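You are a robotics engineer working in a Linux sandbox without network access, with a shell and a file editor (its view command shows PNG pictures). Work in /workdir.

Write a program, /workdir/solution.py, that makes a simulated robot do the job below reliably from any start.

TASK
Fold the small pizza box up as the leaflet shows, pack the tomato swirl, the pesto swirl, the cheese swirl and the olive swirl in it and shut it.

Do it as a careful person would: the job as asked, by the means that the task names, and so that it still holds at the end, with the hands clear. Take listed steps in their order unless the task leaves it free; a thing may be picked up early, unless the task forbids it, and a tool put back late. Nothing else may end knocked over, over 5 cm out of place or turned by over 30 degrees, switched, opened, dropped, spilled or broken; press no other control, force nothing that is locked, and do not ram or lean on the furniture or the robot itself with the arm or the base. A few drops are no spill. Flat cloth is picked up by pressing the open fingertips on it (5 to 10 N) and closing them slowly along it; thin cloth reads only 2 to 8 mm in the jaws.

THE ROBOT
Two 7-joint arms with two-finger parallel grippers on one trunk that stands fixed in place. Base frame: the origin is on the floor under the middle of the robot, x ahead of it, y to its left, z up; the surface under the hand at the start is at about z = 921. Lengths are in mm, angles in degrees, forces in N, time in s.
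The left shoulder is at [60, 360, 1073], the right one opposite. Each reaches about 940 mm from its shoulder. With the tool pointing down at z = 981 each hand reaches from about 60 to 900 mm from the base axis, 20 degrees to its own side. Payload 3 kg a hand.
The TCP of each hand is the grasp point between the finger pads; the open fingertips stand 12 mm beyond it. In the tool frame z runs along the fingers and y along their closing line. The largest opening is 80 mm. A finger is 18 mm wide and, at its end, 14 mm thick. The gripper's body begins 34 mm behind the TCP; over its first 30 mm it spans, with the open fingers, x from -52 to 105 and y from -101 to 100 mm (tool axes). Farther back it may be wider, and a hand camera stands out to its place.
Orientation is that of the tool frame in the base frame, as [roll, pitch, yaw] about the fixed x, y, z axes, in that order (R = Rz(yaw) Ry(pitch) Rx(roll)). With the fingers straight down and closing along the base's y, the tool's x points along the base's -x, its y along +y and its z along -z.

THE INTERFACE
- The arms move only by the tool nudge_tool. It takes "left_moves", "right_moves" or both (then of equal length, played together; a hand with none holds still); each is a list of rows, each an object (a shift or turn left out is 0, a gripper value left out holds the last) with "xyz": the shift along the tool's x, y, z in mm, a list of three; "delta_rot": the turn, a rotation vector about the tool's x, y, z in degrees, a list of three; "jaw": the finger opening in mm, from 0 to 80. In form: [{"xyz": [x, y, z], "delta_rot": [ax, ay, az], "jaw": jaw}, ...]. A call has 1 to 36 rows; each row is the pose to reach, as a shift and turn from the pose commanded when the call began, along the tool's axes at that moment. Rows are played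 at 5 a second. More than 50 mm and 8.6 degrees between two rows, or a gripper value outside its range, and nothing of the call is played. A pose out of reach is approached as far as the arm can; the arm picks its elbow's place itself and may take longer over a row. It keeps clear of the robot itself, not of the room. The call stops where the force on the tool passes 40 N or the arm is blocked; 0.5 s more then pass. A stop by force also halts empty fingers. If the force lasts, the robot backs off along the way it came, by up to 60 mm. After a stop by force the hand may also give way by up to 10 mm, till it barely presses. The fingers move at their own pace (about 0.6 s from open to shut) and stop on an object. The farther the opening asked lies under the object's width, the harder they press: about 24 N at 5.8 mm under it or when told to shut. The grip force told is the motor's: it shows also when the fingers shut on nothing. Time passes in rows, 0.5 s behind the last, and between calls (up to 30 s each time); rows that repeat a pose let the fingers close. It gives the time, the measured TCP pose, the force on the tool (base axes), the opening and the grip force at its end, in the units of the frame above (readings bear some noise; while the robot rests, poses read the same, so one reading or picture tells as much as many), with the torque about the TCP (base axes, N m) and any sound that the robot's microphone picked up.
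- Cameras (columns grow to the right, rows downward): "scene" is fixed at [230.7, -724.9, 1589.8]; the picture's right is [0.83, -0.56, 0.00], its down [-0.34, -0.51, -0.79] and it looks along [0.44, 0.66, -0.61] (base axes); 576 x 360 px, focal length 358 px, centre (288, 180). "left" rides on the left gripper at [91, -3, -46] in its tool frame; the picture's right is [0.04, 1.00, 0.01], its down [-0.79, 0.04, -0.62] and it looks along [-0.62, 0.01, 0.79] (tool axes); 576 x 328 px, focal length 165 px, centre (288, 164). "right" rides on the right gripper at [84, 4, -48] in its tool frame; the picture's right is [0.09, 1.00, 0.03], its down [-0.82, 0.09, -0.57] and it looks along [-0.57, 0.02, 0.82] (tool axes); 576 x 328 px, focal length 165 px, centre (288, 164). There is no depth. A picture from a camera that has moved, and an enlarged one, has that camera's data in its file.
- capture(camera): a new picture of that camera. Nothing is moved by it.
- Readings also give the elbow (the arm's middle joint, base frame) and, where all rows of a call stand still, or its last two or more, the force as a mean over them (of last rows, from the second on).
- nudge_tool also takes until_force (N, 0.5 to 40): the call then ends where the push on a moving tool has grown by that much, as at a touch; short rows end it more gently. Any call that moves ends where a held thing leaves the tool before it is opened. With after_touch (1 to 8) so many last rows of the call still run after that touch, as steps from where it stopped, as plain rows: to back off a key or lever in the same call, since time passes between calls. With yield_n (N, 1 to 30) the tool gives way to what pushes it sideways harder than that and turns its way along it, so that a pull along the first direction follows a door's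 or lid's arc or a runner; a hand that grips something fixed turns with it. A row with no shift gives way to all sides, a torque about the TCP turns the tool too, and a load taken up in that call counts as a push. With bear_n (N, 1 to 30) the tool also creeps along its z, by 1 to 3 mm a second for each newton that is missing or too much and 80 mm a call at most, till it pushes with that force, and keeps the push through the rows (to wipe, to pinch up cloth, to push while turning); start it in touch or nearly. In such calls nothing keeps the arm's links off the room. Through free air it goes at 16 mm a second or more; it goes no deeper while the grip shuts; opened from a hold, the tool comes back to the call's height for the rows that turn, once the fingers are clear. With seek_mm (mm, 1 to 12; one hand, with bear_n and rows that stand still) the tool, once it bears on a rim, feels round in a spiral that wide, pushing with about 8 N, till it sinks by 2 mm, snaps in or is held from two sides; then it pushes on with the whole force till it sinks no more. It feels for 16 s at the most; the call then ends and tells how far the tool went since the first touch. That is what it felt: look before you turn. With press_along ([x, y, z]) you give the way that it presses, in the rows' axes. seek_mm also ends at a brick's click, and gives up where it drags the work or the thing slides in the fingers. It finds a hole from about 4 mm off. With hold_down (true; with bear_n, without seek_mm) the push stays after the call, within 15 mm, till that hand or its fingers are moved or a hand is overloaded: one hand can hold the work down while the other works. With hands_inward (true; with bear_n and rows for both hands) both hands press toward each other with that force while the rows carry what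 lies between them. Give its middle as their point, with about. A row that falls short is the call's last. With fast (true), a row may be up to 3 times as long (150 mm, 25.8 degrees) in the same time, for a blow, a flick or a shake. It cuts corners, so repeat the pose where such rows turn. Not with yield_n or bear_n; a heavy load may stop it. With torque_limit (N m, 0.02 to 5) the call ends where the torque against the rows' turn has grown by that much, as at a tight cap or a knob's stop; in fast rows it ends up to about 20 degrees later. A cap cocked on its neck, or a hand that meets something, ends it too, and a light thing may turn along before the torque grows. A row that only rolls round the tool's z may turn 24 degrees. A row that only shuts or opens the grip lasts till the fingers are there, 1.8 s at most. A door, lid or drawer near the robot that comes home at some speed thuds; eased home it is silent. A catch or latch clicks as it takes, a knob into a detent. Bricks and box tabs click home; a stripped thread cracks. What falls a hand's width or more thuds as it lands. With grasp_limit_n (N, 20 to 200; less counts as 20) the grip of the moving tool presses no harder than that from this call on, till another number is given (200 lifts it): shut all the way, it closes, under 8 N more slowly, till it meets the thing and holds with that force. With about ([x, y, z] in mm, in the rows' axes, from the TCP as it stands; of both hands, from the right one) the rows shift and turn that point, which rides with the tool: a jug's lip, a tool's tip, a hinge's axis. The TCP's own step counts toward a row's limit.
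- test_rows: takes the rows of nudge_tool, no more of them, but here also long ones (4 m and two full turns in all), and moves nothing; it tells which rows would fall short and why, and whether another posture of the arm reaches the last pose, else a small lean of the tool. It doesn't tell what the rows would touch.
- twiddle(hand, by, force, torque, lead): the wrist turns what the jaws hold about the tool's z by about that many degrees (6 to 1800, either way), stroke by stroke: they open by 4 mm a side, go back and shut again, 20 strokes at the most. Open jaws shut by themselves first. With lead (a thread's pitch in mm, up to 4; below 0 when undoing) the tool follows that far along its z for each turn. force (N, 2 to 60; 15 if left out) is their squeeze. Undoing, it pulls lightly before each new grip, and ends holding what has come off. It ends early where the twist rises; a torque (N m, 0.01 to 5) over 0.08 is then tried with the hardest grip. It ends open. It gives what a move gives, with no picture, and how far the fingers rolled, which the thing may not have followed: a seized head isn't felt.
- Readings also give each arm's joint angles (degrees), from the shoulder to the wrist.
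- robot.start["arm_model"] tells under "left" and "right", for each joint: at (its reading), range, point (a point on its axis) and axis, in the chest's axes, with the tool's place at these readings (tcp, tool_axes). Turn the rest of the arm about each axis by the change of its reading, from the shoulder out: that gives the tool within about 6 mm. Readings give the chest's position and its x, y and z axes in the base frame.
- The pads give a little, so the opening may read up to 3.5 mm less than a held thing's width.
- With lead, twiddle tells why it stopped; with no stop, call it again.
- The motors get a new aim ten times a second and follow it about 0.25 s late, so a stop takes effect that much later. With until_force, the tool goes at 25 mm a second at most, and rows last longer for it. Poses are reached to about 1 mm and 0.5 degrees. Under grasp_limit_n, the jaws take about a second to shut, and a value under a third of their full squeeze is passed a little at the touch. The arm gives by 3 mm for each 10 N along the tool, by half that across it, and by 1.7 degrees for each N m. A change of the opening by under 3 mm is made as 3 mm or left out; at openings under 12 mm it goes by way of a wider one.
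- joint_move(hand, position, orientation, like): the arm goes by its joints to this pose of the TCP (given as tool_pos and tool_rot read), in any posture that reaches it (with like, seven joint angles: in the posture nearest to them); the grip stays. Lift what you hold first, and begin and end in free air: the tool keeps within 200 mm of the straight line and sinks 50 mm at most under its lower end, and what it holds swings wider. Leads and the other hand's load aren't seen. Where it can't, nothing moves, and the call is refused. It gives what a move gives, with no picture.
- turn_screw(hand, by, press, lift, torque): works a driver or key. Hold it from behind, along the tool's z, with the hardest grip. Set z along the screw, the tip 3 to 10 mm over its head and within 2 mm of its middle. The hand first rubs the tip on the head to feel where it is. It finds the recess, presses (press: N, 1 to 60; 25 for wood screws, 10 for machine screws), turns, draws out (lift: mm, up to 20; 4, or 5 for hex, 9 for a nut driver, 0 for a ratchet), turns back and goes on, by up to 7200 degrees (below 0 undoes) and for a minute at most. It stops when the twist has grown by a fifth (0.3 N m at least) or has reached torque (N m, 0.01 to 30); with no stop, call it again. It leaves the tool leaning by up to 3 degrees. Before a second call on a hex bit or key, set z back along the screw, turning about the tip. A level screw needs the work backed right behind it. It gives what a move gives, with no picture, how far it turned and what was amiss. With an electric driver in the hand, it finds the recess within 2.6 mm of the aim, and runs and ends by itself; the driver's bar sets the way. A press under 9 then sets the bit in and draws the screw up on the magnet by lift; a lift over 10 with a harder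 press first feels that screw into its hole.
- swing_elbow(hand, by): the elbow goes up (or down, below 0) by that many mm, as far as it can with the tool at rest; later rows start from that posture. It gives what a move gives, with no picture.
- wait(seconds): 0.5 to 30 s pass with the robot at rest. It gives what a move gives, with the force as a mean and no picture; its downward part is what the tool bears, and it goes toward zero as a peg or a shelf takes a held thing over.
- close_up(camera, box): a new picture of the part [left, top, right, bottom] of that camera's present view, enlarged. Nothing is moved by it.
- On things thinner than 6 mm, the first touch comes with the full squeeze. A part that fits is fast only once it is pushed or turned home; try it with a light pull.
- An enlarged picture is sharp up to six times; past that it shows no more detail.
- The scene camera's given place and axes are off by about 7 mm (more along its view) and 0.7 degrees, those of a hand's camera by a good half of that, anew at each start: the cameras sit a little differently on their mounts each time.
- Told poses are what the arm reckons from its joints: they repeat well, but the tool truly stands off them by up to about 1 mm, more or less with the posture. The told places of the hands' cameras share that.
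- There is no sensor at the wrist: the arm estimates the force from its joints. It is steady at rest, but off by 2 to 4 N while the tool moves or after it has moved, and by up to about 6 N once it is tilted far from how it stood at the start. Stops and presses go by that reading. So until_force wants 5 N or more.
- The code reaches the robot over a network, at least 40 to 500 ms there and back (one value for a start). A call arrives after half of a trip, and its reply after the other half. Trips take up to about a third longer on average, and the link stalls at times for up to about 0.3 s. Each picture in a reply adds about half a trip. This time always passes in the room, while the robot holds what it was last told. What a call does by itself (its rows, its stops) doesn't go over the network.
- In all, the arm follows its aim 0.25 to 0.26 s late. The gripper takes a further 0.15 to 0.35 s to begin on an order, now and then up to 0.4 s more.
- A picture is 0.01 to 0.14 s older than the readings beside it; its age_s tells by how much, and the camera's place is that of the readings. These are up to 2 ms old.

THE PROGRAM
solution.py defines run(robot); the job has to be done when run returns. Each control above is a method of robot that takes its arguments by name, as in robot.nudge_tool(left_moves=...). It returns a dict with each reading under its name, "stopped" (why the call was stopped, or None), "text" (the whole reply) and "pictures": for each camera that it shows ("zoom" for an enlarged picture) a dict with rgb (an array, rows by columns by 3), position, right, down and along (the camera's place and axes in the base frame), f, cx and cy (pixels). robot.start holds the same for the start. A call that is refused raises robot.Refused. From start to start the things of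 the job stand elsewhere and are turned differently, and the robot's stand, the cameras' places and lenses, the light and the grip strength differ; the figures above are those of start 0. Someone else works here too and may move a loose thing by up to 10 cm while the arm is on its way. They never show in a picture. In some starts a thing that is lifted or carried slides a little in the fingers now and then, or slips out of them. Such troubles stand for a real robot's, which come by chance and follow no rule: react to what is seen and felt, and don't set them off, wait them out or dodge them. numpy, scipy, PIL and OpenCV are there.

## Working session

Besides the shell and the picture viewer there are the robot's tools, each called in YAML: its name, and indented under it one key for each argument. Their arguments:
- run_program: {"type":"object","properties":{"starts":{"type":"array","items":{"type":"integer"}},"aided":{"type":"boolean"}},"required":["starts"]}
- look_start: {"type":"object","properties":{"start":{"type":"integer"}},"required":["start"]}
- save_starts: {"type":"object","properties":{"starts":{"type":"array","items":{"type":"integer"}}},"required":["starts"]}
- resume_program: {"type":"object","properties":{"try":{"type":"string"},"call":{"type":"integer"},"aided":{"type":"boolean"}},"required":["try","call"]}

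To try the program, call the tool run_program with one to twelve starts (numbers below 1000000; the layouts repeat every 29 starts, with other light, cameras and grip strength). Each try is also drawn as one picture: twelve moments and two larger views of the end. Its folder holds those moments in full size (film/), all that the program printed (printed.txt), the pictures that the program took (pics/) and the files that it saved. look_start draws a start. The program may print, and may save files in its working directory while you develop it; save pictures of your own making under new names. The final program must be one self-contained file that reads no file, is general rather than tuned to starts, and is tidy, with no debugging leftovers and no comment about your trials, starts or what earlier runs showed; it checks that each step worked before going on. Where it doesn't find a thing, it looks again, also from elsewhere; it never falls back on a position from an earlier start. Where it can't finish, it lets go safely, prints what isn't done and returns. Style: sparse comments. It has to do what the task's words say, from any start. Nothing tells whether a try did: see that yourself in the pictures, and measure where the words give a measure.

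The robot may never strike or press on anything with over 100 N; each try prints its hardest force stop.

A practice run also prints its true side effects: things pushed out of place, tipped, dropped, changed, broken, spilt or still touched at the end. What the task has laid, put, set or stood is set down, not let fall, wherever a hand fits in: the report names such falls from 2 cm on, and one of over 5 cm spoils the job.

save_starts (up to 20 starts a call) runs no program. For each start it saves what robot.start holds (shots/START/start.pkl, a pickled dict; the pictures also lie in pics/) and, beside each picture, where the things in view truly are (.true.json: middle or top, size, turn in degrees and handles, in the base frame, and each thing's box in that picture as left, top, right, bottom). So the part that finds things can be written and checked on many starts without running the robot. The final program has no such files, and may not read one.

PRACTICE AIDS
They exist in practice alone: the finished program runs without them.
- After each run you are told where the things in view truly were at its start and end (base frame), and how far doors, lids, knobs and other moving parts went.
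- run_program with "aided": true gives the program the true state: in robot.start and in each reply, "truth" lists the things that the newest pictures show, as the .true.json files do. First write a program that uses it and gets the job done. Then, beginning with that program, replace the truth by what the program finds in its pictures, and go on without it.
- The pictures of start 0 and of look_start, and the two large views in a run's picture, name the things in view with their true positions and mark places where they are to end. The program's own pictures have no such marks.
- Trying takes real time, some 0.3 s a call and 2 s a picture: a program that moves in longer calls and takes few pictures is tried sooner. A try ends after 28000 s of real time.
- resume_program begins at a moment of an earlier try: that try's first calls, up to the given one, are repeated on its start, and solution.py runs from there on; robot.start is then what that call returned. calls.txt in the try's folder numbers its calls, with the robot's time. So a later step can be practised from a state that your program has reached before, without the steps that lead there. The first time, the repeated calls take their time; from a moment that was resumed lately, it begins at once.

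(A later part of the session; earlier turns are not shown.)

```bash
cd /workdir && wc -l src/*.py && cat src/core.py src/hands.py
```

```text
    23 src/aid.py
   100 src/aid2.py
    50 src/clash.py
   186 src/core.py
    31 src/dev.py
    14 src/e1.py
    31 src/e10.py
    23 src/e11.py
    24 src/e12.py
    18 src/e13.py
    22 src/e14.py
    16 src/e15.py
     6 src/e16.py
    21 src/e17.py
    15 src/e18.py
     7 src/e19.py
    34 src/e2.py
     9 src/e20.py
     7 src/e21.py
    10 src/e22.py
    41 src/e23.py
    14 src/e24.py
    45 src/e3.py
    22 src/e4.py
    11 src/e5.py
    27 src/e6.py
    25 src/e7.py
    13 src/e8.py
    36 src/e9.py
   271 src/fold.py
   271 src/fold_v1.py
   337 src/hands.py
   391 src/job.py
   108 src/room.py
   227 src/vision.py
  2486 total
import re

import numpy as np
import cv2
from scipy.ndimage import gaussian_filter1d
from scipy.sparse import coo_matrix
from scipy.sparse.csgraph import dijkstra
from scipy.spatial import cKDTree
from scipy.spatial.transform import Rotation as Rot

SIDES = ('left', 'right')
SIGN = {'left': 1, 'right': -1}
OTHER = {'left': 'right', 'right': 'left'}
SHOULDER = {s: np.array([60., 360 * k, 1073]) for s, k in SIGN.items()}
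X, Y, Z = np.eye(3)


class Failed(Exception):
    pass


def vec(*a):
    return np.array(a, float)


def unit(v):
    return np.asarray(v, float) / np.linalg.norm(v)


def norm(v):
    return float(np.linalg.norm(v))


def wrap(deg):
    return (deg + 180) % 360 - 180


def cos(deg):
    return np.cos(np.radians(deg))


def sin(deg):
    return np.sin(np.radians(deg))


def heading(v):
    return float(np.degrees(np.arctan2(v[1], v[0])))


def turn(axis, deg):
    return Rot.from_rotvec(unit(axis) * np.radians(deg)).as_matrix()


def rotvec(R):
    return np.degrees(Rot.from_matrix(R).as_rotvec())


def down(yaw, toward=X, lean=0):
    """Fingers down, the camera toward the robot at yaw 0; the wrist leans toward a direction."""
    return turn(np.cross(Z, toward), lean) @ turn(Z, yaw) @ np.diag([-1., 1., -1.])


class Frame:
    """A place on the table. The box's frame has x toward its front wall."""

    def __init__(self, origin, yaw):
        self.o, self.yaw, self.R = np.array(origin, float), float(yaw), turn(Z, yaw)

    def world(self, p):
        return self.o + np.asarray(p, float) @ self.R.T

    def local(self, p):
        return (np.asarray(p, float) - self.o) @ self.R

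    def pose(self, p, R, jaw=None, spot=(0, 0, 12)):
        """The tool pose that puts a spot of the hand at p."""
        Q = self.R @ R
        return self.world(p) - Q @ vec(*spot), Q, jaw


class Rig:
    def __init__(self, robot):
        self.robot = robot
        self.last = robot.start
        self.carrying = False
        self.cmd = {s: self.pose(s) for s in SIDES}
        self.clicks = 0

    def pose(self, s):
        return (vec(*self.last[s + '_tool_pos']),
                Rot.from_euler('xyz', self.last[s + '_tool_rot'], degrees=True).as_matrix())

    def spot(self, s, spot=(0, 0, 12)):
        p, R = self.pose(s)
        return p + R @ vec(*spot)

    def force(self, s):
        return vec(*self.last[s + '_force'])

    def dense(self, s, way, mm, deg):
        p, R = self.cmd[s]
        out = []
        for q, Q, *jaw in way:
            rv = rotvec(R.T @ Q)
            n = int(np.ceil(max(1, norm(q - p) / mm - 1e-6, norm(rv) / deg - 1e-6)))
            for i in range(1, n + 1):
                out.append((p + (q - p) * i / n, R @ Rot.from_rotvec(rv * i / n, degrees=True).as_matrix(),
                            jaw[0] if jaw else None))
            p, R = q, Q
        return out

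    def go(self, ways, mm=45, deg=8, tries=1, **options):
        """Plays waypoints (position, rotation, jaw) for one or both hands. False if a force ended all tries."""
        ways = {s: self.dense(s, w, mm, deg) for s, w in ways.items()}
        n = max(len(w) for w in ways.values())
        for w in ways.values():
            w += [w[-1]] * (n - len(w))
        i = 0
        while i < n:
            m = min(36, n - i)
            for s, w in ways.items():
                m = next((k for k in range(m) if norm(rotvec(self.cmd[s][1].T @ w[i + k][1])) > 160), m)
            moves = {}
            for s, w in ways.items():
                p, R = self.cmd[s]
                moves[s + '_moves'] = [
                    dict(xyz=(R.T @ (q - p)).tolist(), delta_rot=rotvec(R.T @ Q).tolist(),
                         **({} if jaw is None else {'jaw': float(jaw)})) for q, Q, jaw in w[i:i + m]]
            self.last = self.robot.nudge_tool(**moves, **options)
            self.clicks += ''.join(re.findall('heard:.*', self.last['text'])).count('click')
            if self.last['stopped']:
                self.cmd = {s: self.pose(s) for s in SIDES}
                row = re.search(r'row (\d+)', self.last['stopped'])
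                i += min(int(row[1]) if row else m, m) - 1
                if self.carrying or 'left the tool' not in self.last['stopped']:
                    tries, mm, deg = tries - 1, min(mm, 6), min(deg, 4)
                return tries > 0 and self.go({s: w[i:] for s, w in ways.items()}, mm, deg, tries, **options)
            i += m
            for s, w in ways.items():
                self.cmd[s] = w[i - 1][:2]
                if 'bear_n' in options:
                    self.cmd[s] = self.pose(s)
                elif norm(self.pose(s)[0] - self.cmd[s][0]) > 16:
                    self.cmd[s] = self.pose(s)
                    raise Failed('the %s hand fell short of its pose' % s)
        return True

    def settle(self, *sides):
        """In free air the commanded pose is the measured one."""
        for s in sides:
            p, R = self.pose(s)
            if norm(p - self.cmd[s][0]) > 1.6:
                self.cmd[s] = (p, R)

    def wound(self, s, p, R):
        """Yaw (in the wrist's range) and lean of a pose."""
        axis = np.cross(Z, -R[:, 2])
        lean = np.zeros(3) if norm(axis) < 1e-9 else unit(axis) * np.degrees(np.arccos(np.clip(-R[2, 2], -1, 1)))
        yaw = heading((Rot.from_rotvec(-lean, degrees=True).as_matrix() @ R)[:, 1]) - 90
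        middle = heading(p - SHOULDER[s]) - 45 * SIGN[s]
        return middle + wrap(yaw - middle), lean

    def sweep(self, s, a, b, n):
        (ya, la), (yb, lb) = self.wound(s, *a[:2]), self.wound(s, *b[:2])
        return [(a[0] + (b[0] - a[0]) * t,
                 Rot.from_rotvec(la + (lb - la) * t, degrees=True).as_matrix() @ down(ya + (yb - ya) * t),
                 b[2] if len(b) > 2 else None) for t in np.arange(1, n + 1) / n]

    def steps(self, s, a, b):
        (ya, la), (yb, lb) = self.wound(s, *a[:2]), self.wound(s, *b[:2])
        return int(np.ceil(max(1, norm(b[0] - a[0]) / 45, np.hypot(yb - ya, norm(lb - la)) / 7.5)))

    def fly(self, *legs):
        """Free-air legs, each {side: pose}; the hands keep in step."""
        sides = [s for s in SIDES if any(s in leg for leg in legs)]
        at = {s: self.cmd[s] for s in sides}
        ways = {s: [] for s in sides}
        for leg in legs:
            to = {s: leg.get(s, at[s]) for s in sides}
            n = max(self.steps(s, at[s], to[s]) for s in sides)
            for s in sides:
                ways[s] += self.sweep(s, at[s], to[s], n)
            at = to
        if not self.go(ways, mm=50, deg=8.5):
            raise Failed('a hand was stopped on its way')
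        self.settle(*sides)


HIGH = 140
TOE = (-9, 0, 12)


def ray(deg):
    return vec(cos(deg), 0, sin(deg))


def lid_point(a, reach, off=CARD / 2):
    """A point of the lid when it has swung up by a degrees, the back wall first."""
    return (vec(-91.5, 0, CARD / 2) + 51.2 * ray(180 - min(90.5, .93 * a))
            + reach * ray(180 - a) + off * ray(270 - a))


class Hands:
    """The single moves of the folding, in the frame of the box."""

    def __init__(self, robot):
        self.robot = robot
        self.rig = Rig(robot)
        self.box = Frame((0, 0, 921), 0)
        self.angles = dict.fromkeys(CREASES, 0.)

    def lifted(self, s, z=HIGH, pose=None):
        p, *rest = pose or self.rig.cmd[s]
        return (p + Z * max(0, self.box.o[2] + z + 12 - p[2]), *rest)

    def travel(self, goals):
        """Up, apart, round, together and, slowly at the last, down."""
        g = self.rig
        up = {s: self.lifted(s) for s in SIDES}
        over = {**up, **{s: self.lifted(s, HIGH, goal) for s, goal in goals.items()}}
        middle = np.mean([over[s][0][1] for s in SIDES])

        def apart(poses):
            return {s: (within_reach(s, p + Y * SIGN[s] * max(0, 160 - SIGN[s] * (p[1] - middle))), *rest)
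                    for s, (p, *rest) in poses.items()}

        turning = max(norm(rotvec(up[s][1].T @ over[s][1])) for s in SIDES) > 35
        g.fly(up, *[apart(up), apart(over)] * turning, over, {s: self.lifted(s, 75, goals[s]) for s in goals})
        low = {s: [goal] for s, goal in goals.items() if goal[0][2] < self.box.o[2] + 87}
        if low:
            self.play(low, mm=11)

    def play(self, ways, **options):
        if not self.rig.go(ways, **options):
            raise Failed('a hand was stopped')

    def work(self, s, way, **options):
        self.play({s: way}, **options)

    def pressed(self, s, depth):
        """The pose that presses the fingertips on the card; the arm's give makes about 2 N a millimetre."""
        p, R = self.rig.cmd[s]
        low = p[2] + 12 * R[2, 2] - np.abs(R[2, :2]) @ (9, 13.5)
        return p + Z * (self.box.o[2] + CARD - depth - low), R

    def hold(self, s, force=19):
        self.work(s, [self.pressed(s, 6)], mm=2)
        depth = 6 + np.clip((force - self.rig.force(s)[2]) / 2.5, -2, 7)
        self.work(s, [self.pressed(s, depth)], mm=2)

    def pinch(self, *sides):
        g = self.rig
        self.play({s: [(*g.cmd[s], 0)] * 4 for s in sides})
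        if not all(.8 < g.last[s + '_opening'] < 7 for s in sides):
            raise Failed('the card is not between the fingers')

    def let_go(self, *sides, jaw=None):
        g = self.rig
        if jaw:
            g.go({s: [(*g.cmd[s], jaw)] * 3 for s in sides})
        for s in sides:
            g.cmd[s] = g.pose(s)
        g.fly({s: self.lifted(s) for s in sides})

    def presser(self, p, away, lean):
        return self.box.pose((*p, 9), down(heading(-away), away, lean), 0)

    def wall_grip(self, s, u, lean=15):
        R = turn(X, -SIGN[s]) @ down(90 + 90 * np.sign(u), X * np.sign(u), lean)
        return self.box.pose((u, 87 * SIGN[s], 33), R, np.interp(self.angles[s + ' side'], [65, 86], [70, 28]))

    def slide(self, way, spots):
        """Presses on the flat blank and slides it through a list of places."""
        g, b = self.rig, self.box
        line = unit((*(spots['left'] - spots['right']), 0)) if len(spots) == 2 else Y @ b.R
        self.travel({s: self.presser(p, line * SIGN[s], 6) for s, p in spots.items()})
        self.play({s: [self.pressed(s, 4)] for s in spots}, mm=2)
        frames = [Frame((x, y, b.o[2]), yaw) for x, y, yaw in way]
        self.play({s: [(f.world(b.local(g.cmd[s][0])), f.R @ b.R.T @ g.cmd[s][1]) for f in frames] for s in spots},
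                  mm=15)
        self.note('slid')
        self.box = frames[-1]
        self.let_go(*spots)

    def carry(self, s, goal):
        b = self.box
        self.travel({s: self.wall_grip(s, -50), OTHER[s]: self.aside(OTHER[s], b, goal)})
        self.pinch(s)
        p, R = self.rig.cmd[s]
        self.box = Frame((*goal.o[:2], b.o[2]), goal.yaw)
        self.work(s, [(self.box.world(b.local(p)), goal.R @ b.R.T @ R)], mm=15, deg=3)
        self.let_go(s, jaw=28)

    def aside(self, s, *places):
        y = SIGN[s] * max(SIGN[s] * f.o[1] + 330 for f in places)
        return within_reach(s, vec(places[0].o[0] - 130, y, self.box.o[2] + 230)), down(-45 * SIGN[s]), 80

    def release(self, s):
        """Eases the pressing hand off, so that the card sinks back gently, and lifts both."""
        self.work(s, [self.pressed(s, 1)], mm=4)
        self.work(s, [self.pressed(s, -9)], mm=1.5)
        self.let_go(*SIDES)

    def tilt(self, t, u, hinge, length, raised):
        """Starts a crease: t pins its flap to the table, a pad of the other hand lifts the opposite flap's edge."""
        s, k = OTHER[t], -SIGN[t]
        edge = vec(2 * hinge, 0, 0) + length * ray(raised)

        def at(bite, z, a=0):
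            r, _, z = turn(Y, -a) @ (edge + (-bite, 0, z - min(7, edge[2])))
            return self.box.pose((u, k * (r - hinge), z), down(0, Y * k, np.interp(z, [1, 15], [4.2, 12])),
                                 50, (0, 25 * k, 12))

        self.travel({s: at(-13, 9), t: self.presser((u, -k * (hinge + 10.5)), -Y * k, 14)})
        self.hold(t, 21)
        self.work(s, [at(-9, 9), at(-7, 4), at(-5, -.7), at(4.5, -.7), at(4.5, -.7), at(4.5, -.7, 4)], mm=3)
        self.note('bite')
        self.work(s, [at(4.5, -.7, a) for a in (6, 9, *range(12, 41, 4))])
        self.robot.wait(seconds=3.5)
        self.note('top', look=True)
        self.work(s, [at(4.5, 0, a) for a in range(35, 19, -5)] + [at(-20, 0, 15)])
        self.release(t)

    def tilt_tray(self, t):
        """Starts the flap's crease: t pins the flap, the other hand swings the tray up about it."""
        s, hinge = OTHER[t], self.box.world((-315.8, 0, CARD / 2))
        self.travel({s: self.wall_grip(s, 25, 25), t: self.presser((-326.3, 0), -X, 14)})
        self.pinch(s)
        self.hold(t, 21)
        p, R = self.rig.cmd[s]
        way = [(hinge + Q @ (p - hinge), Q @ R) for Q in (turn(self.box.R[:, 1], -a) for a in range(0, 40, 3))]
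        self.work(s, way)
        self.robot.wait(seconds=3.5)
        self.note('top', look=True)
        self.work(s, way[:6:-1])
        self.work(t, [self.pressed(t, -30)], mm=8)
        self.work(s, way[6::-1], mm=12)
        self.let_go(s, jaw=28)

    def fold_over(self, s, holder, hinge, out, radius, now, over):
        """Pushes a raised flap over with the shut fingers and waits for the crease to set."""
        def at(a, r=radius):
            p = hinge + turn(np.cross(out, Z), a) @ (out * r - Z * CARD / 2) + Z * CARD / 2
            return self.box.pose(p, down(heading(-out), out, np.interp(a, [0, 90, 155, 178], [4, 20, 20, 0])), 0, TOE)

        start = max(4, now - 30)
        self.travel({s: at(start, radius + 22), OTHER[s]: holder})
        self.hold(OTHER[s])
        self.work(s, [at(a) for a in np.linspace(start, over, int((over - start) / 7) + 1)], mm=10)
        self.robot.wait(seconds=5)
        self.note('over', over)
        self.work(s, [at(a) for a in np.linspace(over, 55, 8)] + [at(50, radius + 25)])
        self.let_go(*SIDES)

    def push_ear(self, s, end, now, over):
        """One hand holds the far side wall; a finger of the other pushes an ear round toward its own wall."""
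        k = SIGN[s]

        def at(a):
            p = (vec(88.3 * end, 86.5 * k, 31) + 36 * vec(end * cos(a), -k * sin(a), 0)
                 + CARD / 2 * vec(end * sin(a), k * cos(a), 0))
            pad = k * p[1] + np.interp(a, [80, 100], [13.5, 0])
            jaw = 54 if a < 105 else np.interp(a, [105, 130], [106, 88.1]) - pad
            return self.box.pose((p[0] + 9 * end, k * (pad + jaw / 2), p[2]), down(90 + 90 * end), jaw)

        start = min(now - 28, 60)
        self.travel({OTHER[s]: self.wall_grip(OTHER[s], -55 * end), s: at(start)})
        self.pinch(OTHER[s])
        self.work(s, [at(a) for a in np.linspace(start, over, int((over - start) / 6))])
        self.robot.wait(seconds=5)
        self.note('over', over, self.rig.last[s + '_opening'])
        self.work(s, [(*at(a)[:2], at(a - 14)[2]) for a in np.linspace(over, 68, 14)])
        self.let_go(*SIDES, jaw=54)

    def on_front(self, s, u, z, lean, jaw, y=0):
        """Fingers astride the front wall; y picks a spot of the hand toward the outer finger."""
        R = down(-90 * SIGN[s], X, lean)
        return self.box.pose((u, 14 * SIGN[s], z), R, jaw, (0, np.sign(R[0, 1]) * y, 12))

    def lift_front(self, s):
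        """The tray is raised for a moment so that a pad gets a full hold on the far edge."""
        t = OTHER[s]
        self.travel({t: self.wall_grip(t, -58, 22), s: self.on_front(s, 208, 9, 4.2, 50, 25)})
        self.pinch(t)
        p, R = self.rig.cmd[t]
        self.work(t, [(p + Z * 14, R)], mm=5)
        self.work(s, [self.on_front(s, u, z, 12, 50, 25) for u, z in ((206, 6), (204, 4), (192.5, 4))], mm=3)
        self.work(t, [(p, R)], mm=5)
        self.note('bite')
        way = [self.on_front(s, *front_point(a, min(4, a / 3), min(4, a / 3), np.interp(a, [30, 75], [43, 37])),
                             12, 50, 25) for a in [3, *range(6, 87, 4)]]
        self.work(s, way, mm=10)
        self.robot.wait(seconds=3)
        self.note('lifted', look=True)
        self.work(s, way[:9:-3], mm=20)
        self.let_go(*SIDES, jaw=50)

    def roll_front(self, s):
        """Pushes the front wall upright, rolls the inner wall over the ears and squeezes the two together.

        The other hand bears on both back ears, which keeps the sides upright and so the front ears low.
        """
        g, t = self.rig, OTHER[s]
        now = vec(*[self.angles[name] for name in ('front', 'top', 'inner')]) - (3, 0, 0)
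        upright = np.maximum(now + (0, 5, 4), (91, 0, 0))
        level = upright + vec(0, .9, .1) * max(0, 180 - upright.sum())

        def pushing(angles, gap=0):
            way = sum(angles)
            if way < 90:
                p = front_point(*angles, 49) + (gap, -np.interp(way, [45, 90], [9, 17]))
            else:
                p = front_point(*angles, 32) + gap * ray(way - 90)[::2]
            return self.on_front(s, *p, 0, 32, -29.5)

        def on_ears(z, jaw):
            return self.box.pose((-84, 0, z), down(0, -X, 25), jaw)

        way = [pushing(now, 14)] + [pushing(a) for a in (*np.linspace(now, upright, 6), *np.linspace(upright, level, 9))]
        self.travel({t: on_ears(62, 80), s: way[0]})
        self.work(t, [on_ears(48, 80)] + [on_ears(48 - d / 4, 80 - d) for d in (0, 7, 14, 21) for _ in range(3)], mm=2.5)
        self.work(s, way + [self.on_front(s, 95.5, z, 0, 32, 16) for z in range(44, 12, -3)], mm=5, tries=2)
        self.note('down', look=True)
        self.work(s, [self.on_front(s, 94, 14, 0, 0, 11)] + [self.on_front(s, 88.2, 16, 0, 0)] * 5, tries=2)
        self.note('shut', look=True)
        if g.last[s + '_opening'] > 22:
            raise Failed('the inner wall did not go down')
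        g.fly({t: self.lifted(t)}, {t: self.aside(t, self.box)})
        self.seat_tabs(s)

    def seat_tabs(self, s):
        """Leaning the pinch inward draws the tabs into their slots; the palm presses them home."""
        def at(z, lean, jaw):
            return self.on_front(s, 88.2, z, lean, jaw)

        for _ in range(4):
            self.work(s, [at(12, 0, 0)] * 4 + [at(10, -8, 0)] * 2 + [at(10, -8, 15)] * 4 + [at(12, 0, 15)]
                      + [at(4, 0, 15)] * 2, mm=2, deg=3, tries=2)
            self.note('seat', self.rig.clicks, look=True)
            if self.rig.clicks >= 2:
                self.work(s, [at(-4, 0, 15)] * 4, mm=1.5)
                self.note('home', self.rig.clicks, look=True)
                break
        self.work(s, [at(14, 0, 15)] + [at(14, 0, jaw) for jaw in (24, 40, 64) for _ in range(2)])
        self.let_go(s, jaw=64)

    def lift_lid(self, s):
        """Creases the back wall, lifting by the flap, while the other hand draws the tray within reach."""
        b, t = self.box, OTHER[s]
        grip = self.wall_grip(t, 25, 30)

        def shift(a):
            return -b.R[:, 0] * np.interp(a, [50, 100], [0, 140])

        def at(a, jaw=None):
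            flap = np.interp(a, [0, 100], [self.angles['flap'] - 3, 30])
            p = (vec(-91.5, 30 * SIGN[s], CARD / 2) + np.interp(a, [0, 30], [224.3, 227.3]) * ray(180 - a)
                 + 24 * ray(180 - flap - a))
            return Frame(b.o + shift(a), b.yaw).pose(p, down(-90 * SIGN[s], -X, 88 - flap - a), jaw)

        def swing(angles):
            self.play({s: [at(a) for a in angles], t: [(grip[0] + shift(a), grip[1]) for a in angles]})

        self.travel({t: grip, s: at(0, 36)})
        self.pinch(*SIDES)
        swing(range(0, 101, 4))
        self.robot.wait(seconds=5)
        self.note('lifted', look=True)
        swing([*range(100, 50, -4), 50])
        self.work(s, [at(50, 50)] * 3)

    def on_lid(self, s, p, y=53.5):
        R = down(-90 * SIGN[s], -X, 28)
        return self.box.pose(p + Y * 12 * SIGN[s], R, 80, (0, np.sign(R[0, 1]) * y, 12))

    def lower_lid(self, s):
        """Pushes the lid over from behind, a finger at the back wall, till the wings are in."""
        g, t = self.rig, OTHER[s]
        self.work(t, [(*g.cmd[t], 28)] * 5 + [self.wall_grip(t, 62, 33)], mm=20)
        self.pinch(t)
        self.work(s, [self.lifted(s, 240), self.on_lid(s, (-325, 0, 265)), self.on_lid(s, (-325, 0, 95))], mm=35)
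        self.work(s, [self.on_lid(s, lid_point(a, 173) - 14 * ray(118)) for a in range(30, 61, 5)]
                  + [self.on_lid(s, lid_point(a, np.interp(a, [75, 92, 108, 125], [158, 140, 135, 86])))
                     for a in range(65, 138, 3)], mm=22)
        self.note('over', look=True)
        p, R = g.cmd[t]
        p_out = p - R[:, 2] * 45
        self.work(t, [(p, R, 28)] * 4 + [(p_out, R), (p_out + self.box.R @ vec(100, 0, 20), R)])
        self.work(s, [self.on_lid(s, lid_point(a, 86)) for a in (144, 152)]
                  + [self.on_lid(s, lid_point(a, 72.5), 40) for a in (156, 160)], mm=10)
        self.note('down', look=True)

    def tuck_flap(self, s):
        t = OTHER[s]

        def at(p, lean=25):
            return self.box.pose(p, down(180, X, lean), 40, TOE)

        def tuck(a, flap, reach):
            return at(lid_point(a, 173.1, 0) + reach * ray(180 - a - flap) + CARD / 2 * ray(270 - a - flap))

        self.work(t, [at((150, 0, 125)), at((112, 0, 125)), tuck(160, 35, 37)], mm=25)
        self.work(t, [tuck(160, a, np.interp(a, [45, 120], [36, 24])) for a in range(45, 121, 15)], mm=4)
        self.note('tucked', look=True)
        self.play({s: [self.on_lid(s, lid_point(a, 72.5), 40) for a in range(160, 172)],
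                   t: [tuck(a, 120, 24) for a in range(160, 172)]})
        self.work(t, [at((100, 0, 63)), at((100, 0, 105), 15), at((60, 0, 105), 10)], mm=15)
        self.work(t, [at((60, 0, 59), 10)], mm=4)
        self.note('press', look=True)
        self.robot.wait(seconds=6)
        self.let_go(*SIDES)


def front_point(wall, top, inner, reach):
    """(u, z) of a point on the inner wall's outer face, with the three front creases at these angles."""
    way = wall + top + inner
    return (vec(91.5, 0, CARD / 2) + 51 * ray(wall) + 7.1 * ray(wall + top)
            + reach * ray(way) + CARD / 2 * ray(way - 90))[::2]


def within_reach(s, p, most=760):
    d = distance(p, SHOULDER[s])
    return p + (p - SHOULDER[s]) * (1, 1, 0) * (np.clip(d, 290, most) / d - 1)
```

```bash
cd /workdir && cat src/job.py
```

```text
class Job(Hands):
    """Looks, decides on the next move and checks what it did."""

    def __init__(self, robot):
        super().__init__(robot)
        self.mounts = dict.fromkeys((*SIDES, 'scene'), np.zeros(6))
        self.card_tint = dict.fromkeys(self.mounts, .3)
        self.room = None
        self.focus = -78
        self.doubt = 8
        self.kept = []

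    def snap(self, camera):
        picture = self.robot.capture(camera=camera)['pictures'][camera]
        hand = (*self.rig.pose(camera), self.rig.last[camera + '_opening']) if camera in SIDES else None
        return picture, camera, hand

    def view(self, shot, pastry=False):
        picture, camera, hand = shot
        return View(picture, self.box.o[2], camera, hand, self.mounts[camera], pastry * self.card_tint[camera])

    def fit_box(self, views, place, moved=(), search=0):
        """The match, place and crease angles that best explain the views, from a guess."""
        def bodies(q):
            return [Frame(q[:3], q[3]).world(b) for b in folded(q[4:])]

        angles = list(self.angles.values())
        for span in (search, search / 5) if search else ():
            steps = np.linspace(-span, span, 15)
            place = best_place(views, folded(angles), place.o[2], place.o[0] + steps, place.o[1] + steps,
                               place.yaw + steps / 3)
        spread = [12, 12, self.doubt, 5] + [12 if c in moved else 2 * (a > 8) for c, a in self.angles.items()]
        q, _, match = fit_outline(views, bodies, [*place.o, place.yaw, *angles], spread)
        for i in map(CREASES.index, moved):
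            trials = np.tile(q, (35, 1))
            trials[:, 4 + i] = np.arange(0, 140, 4)
            q = max(trials, key=lambda t: sum(v.agreement(bodies(t)) for v in views) - abs(t[4 + i] - angles[i]))
        if moved:
            q, _, match = fit_outline(views, bodies, q, spread, (5, 3, 2.5))
        return match.mean(), Frame(q[:3], wrap(q[3])), dict(zip(CREASES, q[4:]))

    def survey(self, moved=()):
        """Finds the box, and at first the rest of the scene, from high above the table."""
        for shift in (0, 70, -70):
            shots = []
            for left, right, yaw, lean in (((420, 230), (420, -230), 0, 25), ((550, 200), (510, -300), -30, 5)):
                self.travel({s: (vec(x, y + shift, 1250), down(a, X, lean), 80)
                             for s, (x, y), a in (('left', left, 0), ('right', right, yaw))})
                shots += [self.snap(s) for s in SIDES]
            views = [self.view(shot) for shot in shots + [self.snap('scene')]]
            if not self.room:
                edge = find_table_edge(views[:4], self.box.o[2])
                swirls = find_swirls([self.view(shot, True) for shot in shots], edge, 4)
                if len(swirls) < 4 or distance(swirls, swirls.mean(0)).max() > 190:
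                    continue
                self.room = Room(edge, find_posts(views[:4], edge), swirls.mean(0))
            place = best_place(views, folded(self.angles.values()), self.box.o[2],
                               np.arange(300, 900, 25), np.arange(-500, 250, 25), np.arange(0, 360, 10))
            match, *found = max((self.fit_box(views, p, moved, 35)
                                 for p in (place, Frame(place.world((-156, 0, 0)), place.yaw + 180))),
                                key=lambda f: f[0])
            self.note('survey', match, self.room.edge.o, self.room.board, self.room.posts.n, self.room.posts.maxes)
            if match > .35:
                self.box, self.angles = found
                return
        raise Failed('the box or the swirls are not to be seen')

    def viewpoints(self):
        line = turn(Z, np.clip(wrap(2 * self.box.yaw) / 2, -45, 20)) @ Y
        middle = self.box.world((self.focus, 0, 190))
        for s in SIDES:
            p = middle + 115 * SIGN[s] * line
            middle += within_reach(s, p, 735) - p
        return {s: (middle + 88 * k * line, down(heading(-k * line), k * line, 8), 80) for s, k in SIGN.items()}

    def look(self, *moved):
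        """Measures the box anew, above all the creases named."""
        for _ in range(4):
            aimed = self.box
            self.travel(self.viewpoints())
            views = [self.view(self.snap(s)) for s in SIDES]
            found = self.fit_box(views, aimed, moved)
            for search in (35, 150):
                if found[0] < .72:
                    found = max(found, self.fit_box(views, aimed, moved, search), key=lambda f: f[0])
            self.seen(found, moved)
            if found[0] < (.4 if self.doubt else .55):
                self.survey(moved)
                continue
            _, self.box, self.angles = found
            if distance(aimed.o, self.box.o) < 60:
                return
        raise Failed('the box cannot be measured')

    def attempt(self, move, *args, expect=None):
        """Makes a move, gets the hands free if it goes wrong, and looks at what came of it."""
        try:
            move(*args)
            worked = True
        except Failed as trouble:
            print('A move failed:', trouble)
            self.note('failed', look=True)
            self.get_clear()
            worked = False
        self.angles.update(expect or {})
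        self.look(*expect or ())
        return worked

    def get_clear(self):
        g = self.rig
        g.carrying = False
        for _ in range(3):
            g.cmd = {s: g.pose(s) for s in SIDES}
            jaws = {s: max(g.last[s + '_opening'], 64) if g.last[s + '_opening'] > .8 else None for s in SIDES}
            if g.go({s: [(*g.cmd[s], jaws[s])] * 5 + [self.lifted(s)] for s in SIDES}, mm=20):
                break

    def feel_height(self, *sides):
        g, b, heights = self.rig, self.box, []
        for s in sides:
            spots = b.world(grid((-230, -115, 0), (0,), (CARD,)))
            p = spots[np.minimum(self.room.ease(s, spots[:, :2]), self.room.depth(spots) - 60).argmax()]
            reach = 6 + 4 * self.doubt
            self.travel({s: (p + Z * (12 + reach), down(0), 0), OTHER[s]: self.aside(OTHER[s], Frame(p, 0))})
            if g.go({s: [(p + Z * (12 - reach), down(0))]}, mm=2.5, until_force=7):
                raise Failed('the table is not where it was seen')
            heights.append(g.spot(s)[2] - CARD)
            self.let_go(s)
        self.note('height', heights)
        b.o[2] = np.mean(heights)

    def calibrate(self):
        """Finds how the hands' cameras sit by viewing the flat blank from all round."""
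        b, shots = self.box, []
        for s in SIDES:
            p = within_reach(s, b.world((-60, 0, 0)), 660)
            for i, (swing, z, lean) in enumerate(((90, 152, 0), (0, 230, 10), (-90, 152, -5), (-175, 220, 0))):
                yaw = heading(p - SHOULDER[s]) + swing * SIGN[s]
                pose = p + Z * z, down(yaw, turn(Z, yaw) @ X, lean), 80
                (self.rig.fly if i else self.travel)({s: pose, OTHER[s]: self.aside(OTHER[s], Frame(p + 50 * Y * -SIGN[s], 0))})
                shots.append(self.snap(s))
        views = [self.view(shot) for shot in shots]
        flat, part = folded(self.angles.values()), {'left': slice(3, 9), 'right': slice(9, 15)}
        q, _, match = fit_outline(views, lambda q: [Frame((*q[:2], b.o[2]), q[2]).world(body) for body in flat],
                                  [*b.o[:2], b.yaw] + [0] * 12, [10, 10, 3] + [3, 3, 5, .4, .4, .4] * 2,
                                  mounts=lambda q, view: q[part[view.side]])
        self.note('calibrated', q, match * 100)
        if match.min() > .55:
            self.mounts.update({s: q[part[s]] for s in SIDES})
            self.doubt = 0
            card = b.world(grid(range(-80, 81, 20), range(-80, 81, 20), (CARD,)))
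            for s in SIDES:
                self.card_tint[s] = np.median(mean_seen([v for v in views if v.side == s], lambda v: v.tint, card))

    def off(self, goal):
        return distance(self.box.o, goal.o) + 3 * abs(wrap(self.box.yaw - goal.yaw))

    def lay_out(self):
        """Slides the blank to where both hands can work on it."""
        self.survey()
        for _ in range(3):
            before = self.box
            self.feel_height('right')
            self.doubt = .01
            self.look()
            if self.off(before) < 40:
                break
        goal = self.room.stage('tray')
        for _ in range(14):
            if self.off(goal) > 18:
                way = self.room.route(self.box, goal)
                spots, count = self.room.stroke(way)
                self.note('stroke', goal.o, goal.yaw, spots.ravel(), way[max(count - 1, 0)], len(way))
                if count > 1:
                    self.attempt(self.slide, way[1:count], dict(zip(SIDES, spots)))
                else:
                    step = 90 * unit(goal.world((-78, 0, 0))[:2] - self.box.world((-78, 0, 0))[:2])
                    self.attempt(self.slide, [way[0] + (*step, 0)], {'right': vec(-60, 0)})
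            elif self.doubt:
                self.feel_height(*SIDES)
                self.attempt(self.calibrate)
            else:
                self.focus = -20
                return
        raise Failed('the blank would not go to its place')

    def bring(self, goal):
        for _ in range(3):
            if self.off(goal) > 18:
                self.attempt(self.carry, 'left', goal)

    def begin(self, name, move):
        """Raises a flat flap far enough for a finger to get under it."""
        for _ in range(4):
            if self.angles[name] < 11:
                self.attempt(*move(), expect={name: 20})
        if self.angles[name] < 11:
            raise Failed('the %s will not come off the table' % name)

    def crease(self, name, target, limit, move):
        """Folds past the target, by as much as the card has been springing back, until the crease rests there."""
        over = 0
        for _ in range(5):
            now = self.angles[name]
            if now > target - 5 or (over == limit and now > target - 15):
                return
            over = min(limit, max(target / np.median(self.kept or .58), over + 6 * (now > target - 20)))
            if self.attempt(*move(), now, over, expect={name: over * np.median(self.kept or .58)}):
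                self.kept += [self.angles[name] / over] * int(.42 < self.angles[name] / over < .85)
        if self.angles[name] < target - 10:
            raise Failed('the %s will not stay folded' % name)

    def fold_sides(self):
        for s in SIDES:
            self.begin(s + ' side', lambda: (self.tilt, s, 0, 86.5, 51, self.angles[OTHER[s] + ' side']))
        for s, k in SIGN.items():
            self.crease(s + ' side', 83, 142, lambda: (
                self.fold_over, s, self.presser((0, -40 * k), -Y * k, 8), vec(0, 86.5 * k, 0), Y * k, 42))

    def fold_ears(self):
        for end, name, target, limit in ((1, ' front ear', 83, 155), (-1, ' back ear', 97, 170)):
            for s in SIDES:
                self.crease(s + name, target, limit, lambda: (self.push_ear, s, end))

    def fold_front(self):
        self.rig.clicks = 0
        for _ in range(6):
            if self.angles['front'] < 28:
                self.attempt(self.lift_front, 'right', expect={'front': 47})
                continue
            self.attempt(self.roll_front, 'right', expect={
                'front': 90, 'top': 85, 'inner': 95, 'left side': 89, 'right side': 89,
                'left front ear': 90, 'right front ear': 90})
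            if self.rig.clicks and self.angles['front'] > 80:
                return
        raise Failed('the tabs did not click home')

    def fold_lid(self):
        self.focus = -190
        self.bring(self.room.stage('wings'))
        for s in SIDES:
            self.begin(s + ' wing', lambda: (self.tilt, s, -240, 82.2, 42.3, self.angles[OTHER[s] + ' wing']))
        self.begin('flap', lambda: (self.tilt_tray, 'left'))
        self.crease('flap', 72, 150, lambda: (
            self.fold_over, 'left', self.presser((-190, 0), X, 8), vec(-315.8, 0, 0), -X, 34))
        for s, k in SIGN.items():
            self.crease(s + ' wing', 97, 172, lambda: (
                self.fold_over, s, self.presser((-195, -42 * k), -Y * k, 8), vec(-262, 82.2 * k, 0), Y * k, 34))

    def fit_swirl(self, views, guess):
        """(x, y, foot, width, height) of a swirl, and each view's match."""
        q, _, match = fit_outline(views, lambda q: [bun(*q)], guess, [8, 8, 6, 4, 1.5])
        return q, match

    def see_swirls(self, spot):
        z, views = self.box.o[2], []
        yaw = heading(spot - SHOULDER['left'])
        for k in (1, -1):
            p = within_reach('left', vec(*spot[:2], z + 165) + turn(Z, yaw) @ vec(10, 35 * k, 0), 735)
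            self.travel({'left': (p, down(yaw - 15 * k), 80), 'right': self.aside('right', self.box, Frame(p, 0))})
            views.append(self.view(self.snap('left'), True))
        fits = [self.fit_swirl(views, (*p[:2], z + 9, 53, 25.5)) for p in find_swirls(views, self.room.edge, 6)]
        self.note('swirls', *[np.r_[q, m * 100] for q, m in fits])
        return [(q, views) for q, match in fits
                if match.mean() > .45 and 40 < q[3] < 66 and q[2] < z + 24 and distance(q, spot) < 230]

    def grasp_for(self, swirl, others):
        """The turn of the hand that leaves the fingers the most room."""
        p, width = vec(*swirl[:2], swirl[2] + 9), swirl[3]
        back = unit((SHOULDER['left'] - p) * (1, 1, 0))
        lean = np.clip((distance(p, SHOULDER['left']) - 765) / 3.6, 0, 25)
        card = np.vstack([np.linspace(b, np.roll(b, 1, axis=0), 20).reshape(-1, 3)
                          for b in folded(self.angles.values())])
        things = np.vstack([self.box.world(card[card[:, 2] > 20])] + [bun(*q) for q in others])

        def room(yaw):
            near = np.abs((things - p) @ turn(Z, yaw))[:, :2] - (0, width / 2 + 13)
            return min(12, np.linalg.norm(np.maximum(np.abs(near) - (9, 7), 0), axis=1).min())

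        turned = max(range(-85, 86, 5), key=lambda a: room(heading(-back) + a) - abs(a) * (1 + lean / 4) / 40)
        return p, down(heading(-back) + turned, back, lean), lean

    def holds(self, view, body):
        return lookup(view.yellow, view.project(body * .7 + body.mean(0) * .3)).mean() > .7

    def transfer(self, swirl, views, others, spot):
        """Takes a swirl with a light squeeze and sets it down at a spot of the tray."""
        g, s = self.rig, 'left'
        p, R, _ = self.grasp_for(swirl, others)
        self.travel({s: (p + Z * 80, R, 80)})
        swirl, match = self.fit_swirl(views + [self.view(self.snap(s), True)], swirl)
        self.note('hover', swirl, match * 100)
        if match[-1] < .4:
            return
        p, R, lean = self.grasp_for(swirl, others)
        p, width = p - 12 * R[:, 2], swirl[3]
        g.fly({s: (p + Z * 45, R, width + 11)})
        self.work(s, [(p, R)], mm=8)
        self.work(s, [(p, R, width - 6)] * 6)
        self.note('grip', g.last[s + '_opening'], g.last[s + '_gripper_force'])
        in_hand = (bun(*swirl) - p) @ R

        def at(z):
            return self.box.pose((*spot, z), down(45))

        g.fly({s: self.lifted(s, 80)})
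        for _ in range(3):
            self.work(s, g.sweep(s, g.cmd[s], at(80), 20), mm=25)
            shot, aimed = self.snap(s), self.box
            body = g.pose(s)[0] + in_hand @ g.pose(s)[1].T
            if not self.holds(self.view(shot, True), body):
                print('A swirl has left the fingers.')
                return
            views = [self.view(shot), self.view(self.snap('right'))]
            views[0].hide(body * 1.2 - body.mean(0) * .2)
            found = self.fit_box(views, aimed)
            if found[0] < .5:
                found = max(found, self.fit_box(views, aimed, search=150), key=lambda f: f[0])
            self.seen(found, ())
            if found[0] > .5:
                self.box = found[1]
            if self.off(aimed) < 12:
                break
        floor = CARD + 10 + width / 2 * sin(lean)
        g.carrying = True
        g.go({s: [at(70), at(floor + 3), at(floor)]}, mm=8)
        g.carrying = False
        self.note('set', look=True)
        self.work(s, [(*g.cmd[s], width + 5)] * 5 + [self.lifted(s, 60)], mm=12)

    def pack(self):
        places = [self.room.board]
        self.bring(self.room.stage('pack', self.box))
        for _ in range(12):
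            swirls = []
            for place in places:
                if len(swirls) < 4:
                    for q, views in self.see_swirls(place):
                        swirls += [(q, views)] * all(distance(q, known) > 30 for known, _ in swirls)
            half = max([q[3] for q, _ in swirls], default=54) / 2
            free, loose = list(mirrored((half + 4, half + 4), (-half - 4, half + 4))), []
            for q, views in swirls:
                at = self.box.local(q[:3])[:2]
                if np.abs(at).min() > half - 4 and np.abs(at).max() < 76 - half:
                    free = [spot for spot in free if (spot * at).min() < 0]
                else:
                    loose.append((q, views))
            if not free:
                return
            if loose:
                q, views = min(loose, key=lambda item: distance(item[0], self.box.o))
                others = [other for other, _ in swirls if other is not q]
                spot = max(free, key=lambda spot: distance(self.box.world((*spot, 0)), self.room.board))
                try:
                    self.transfer(q, views, others, spot)
                except Failed as trouble:
                    print('A move failed:', trouble)
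                    self.get_clear()
            between = (self.box.o + self.room.board) / 2
            places = [self.box.o, self.room.board, between, between - 200 * X, self.room.board + 150 * Y]
        raise Failed('not all four swirls are in the box')

    def swing_lid(self):
        self.lift_lid('left')
        self.lower_lid('left')
        self.tuck_flap('left')

    def shut(self):
        self.look()
        self.bring(self.room.stage('lid', self.box))
        self.focus = 0
        self.attempt(self.swing_lid, expect={'back': 89, 'lid': 91, 'flap': 90})
        if self.angles['back'] + self.angles['lid'] < 172:
            raise Failed('the lid stands open')


def run(robot):
    job = Job(robot)
    steps = [('laying out the blank', job.lay_out), ('the sides', job.fold_sides), ('the ears', job.fold_ears),
             ('the front wall', job.fold_front), ('the wings and flap', job.fold_lid),
             ('packing the swirls', job.pack), ('shutting the lid', job.shut)]
    for i, (_, step) in enumerate(steps):
        try:
            step()
        except (Failed, robot.Refused) as trouble:
            job.get_clear()
            print('Stopped: %s. Not done: %s.' % (trouble, ', '.join(name for name, _ in steps[i:])))
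            return
    print('The box is folded, packed and shut.')
```

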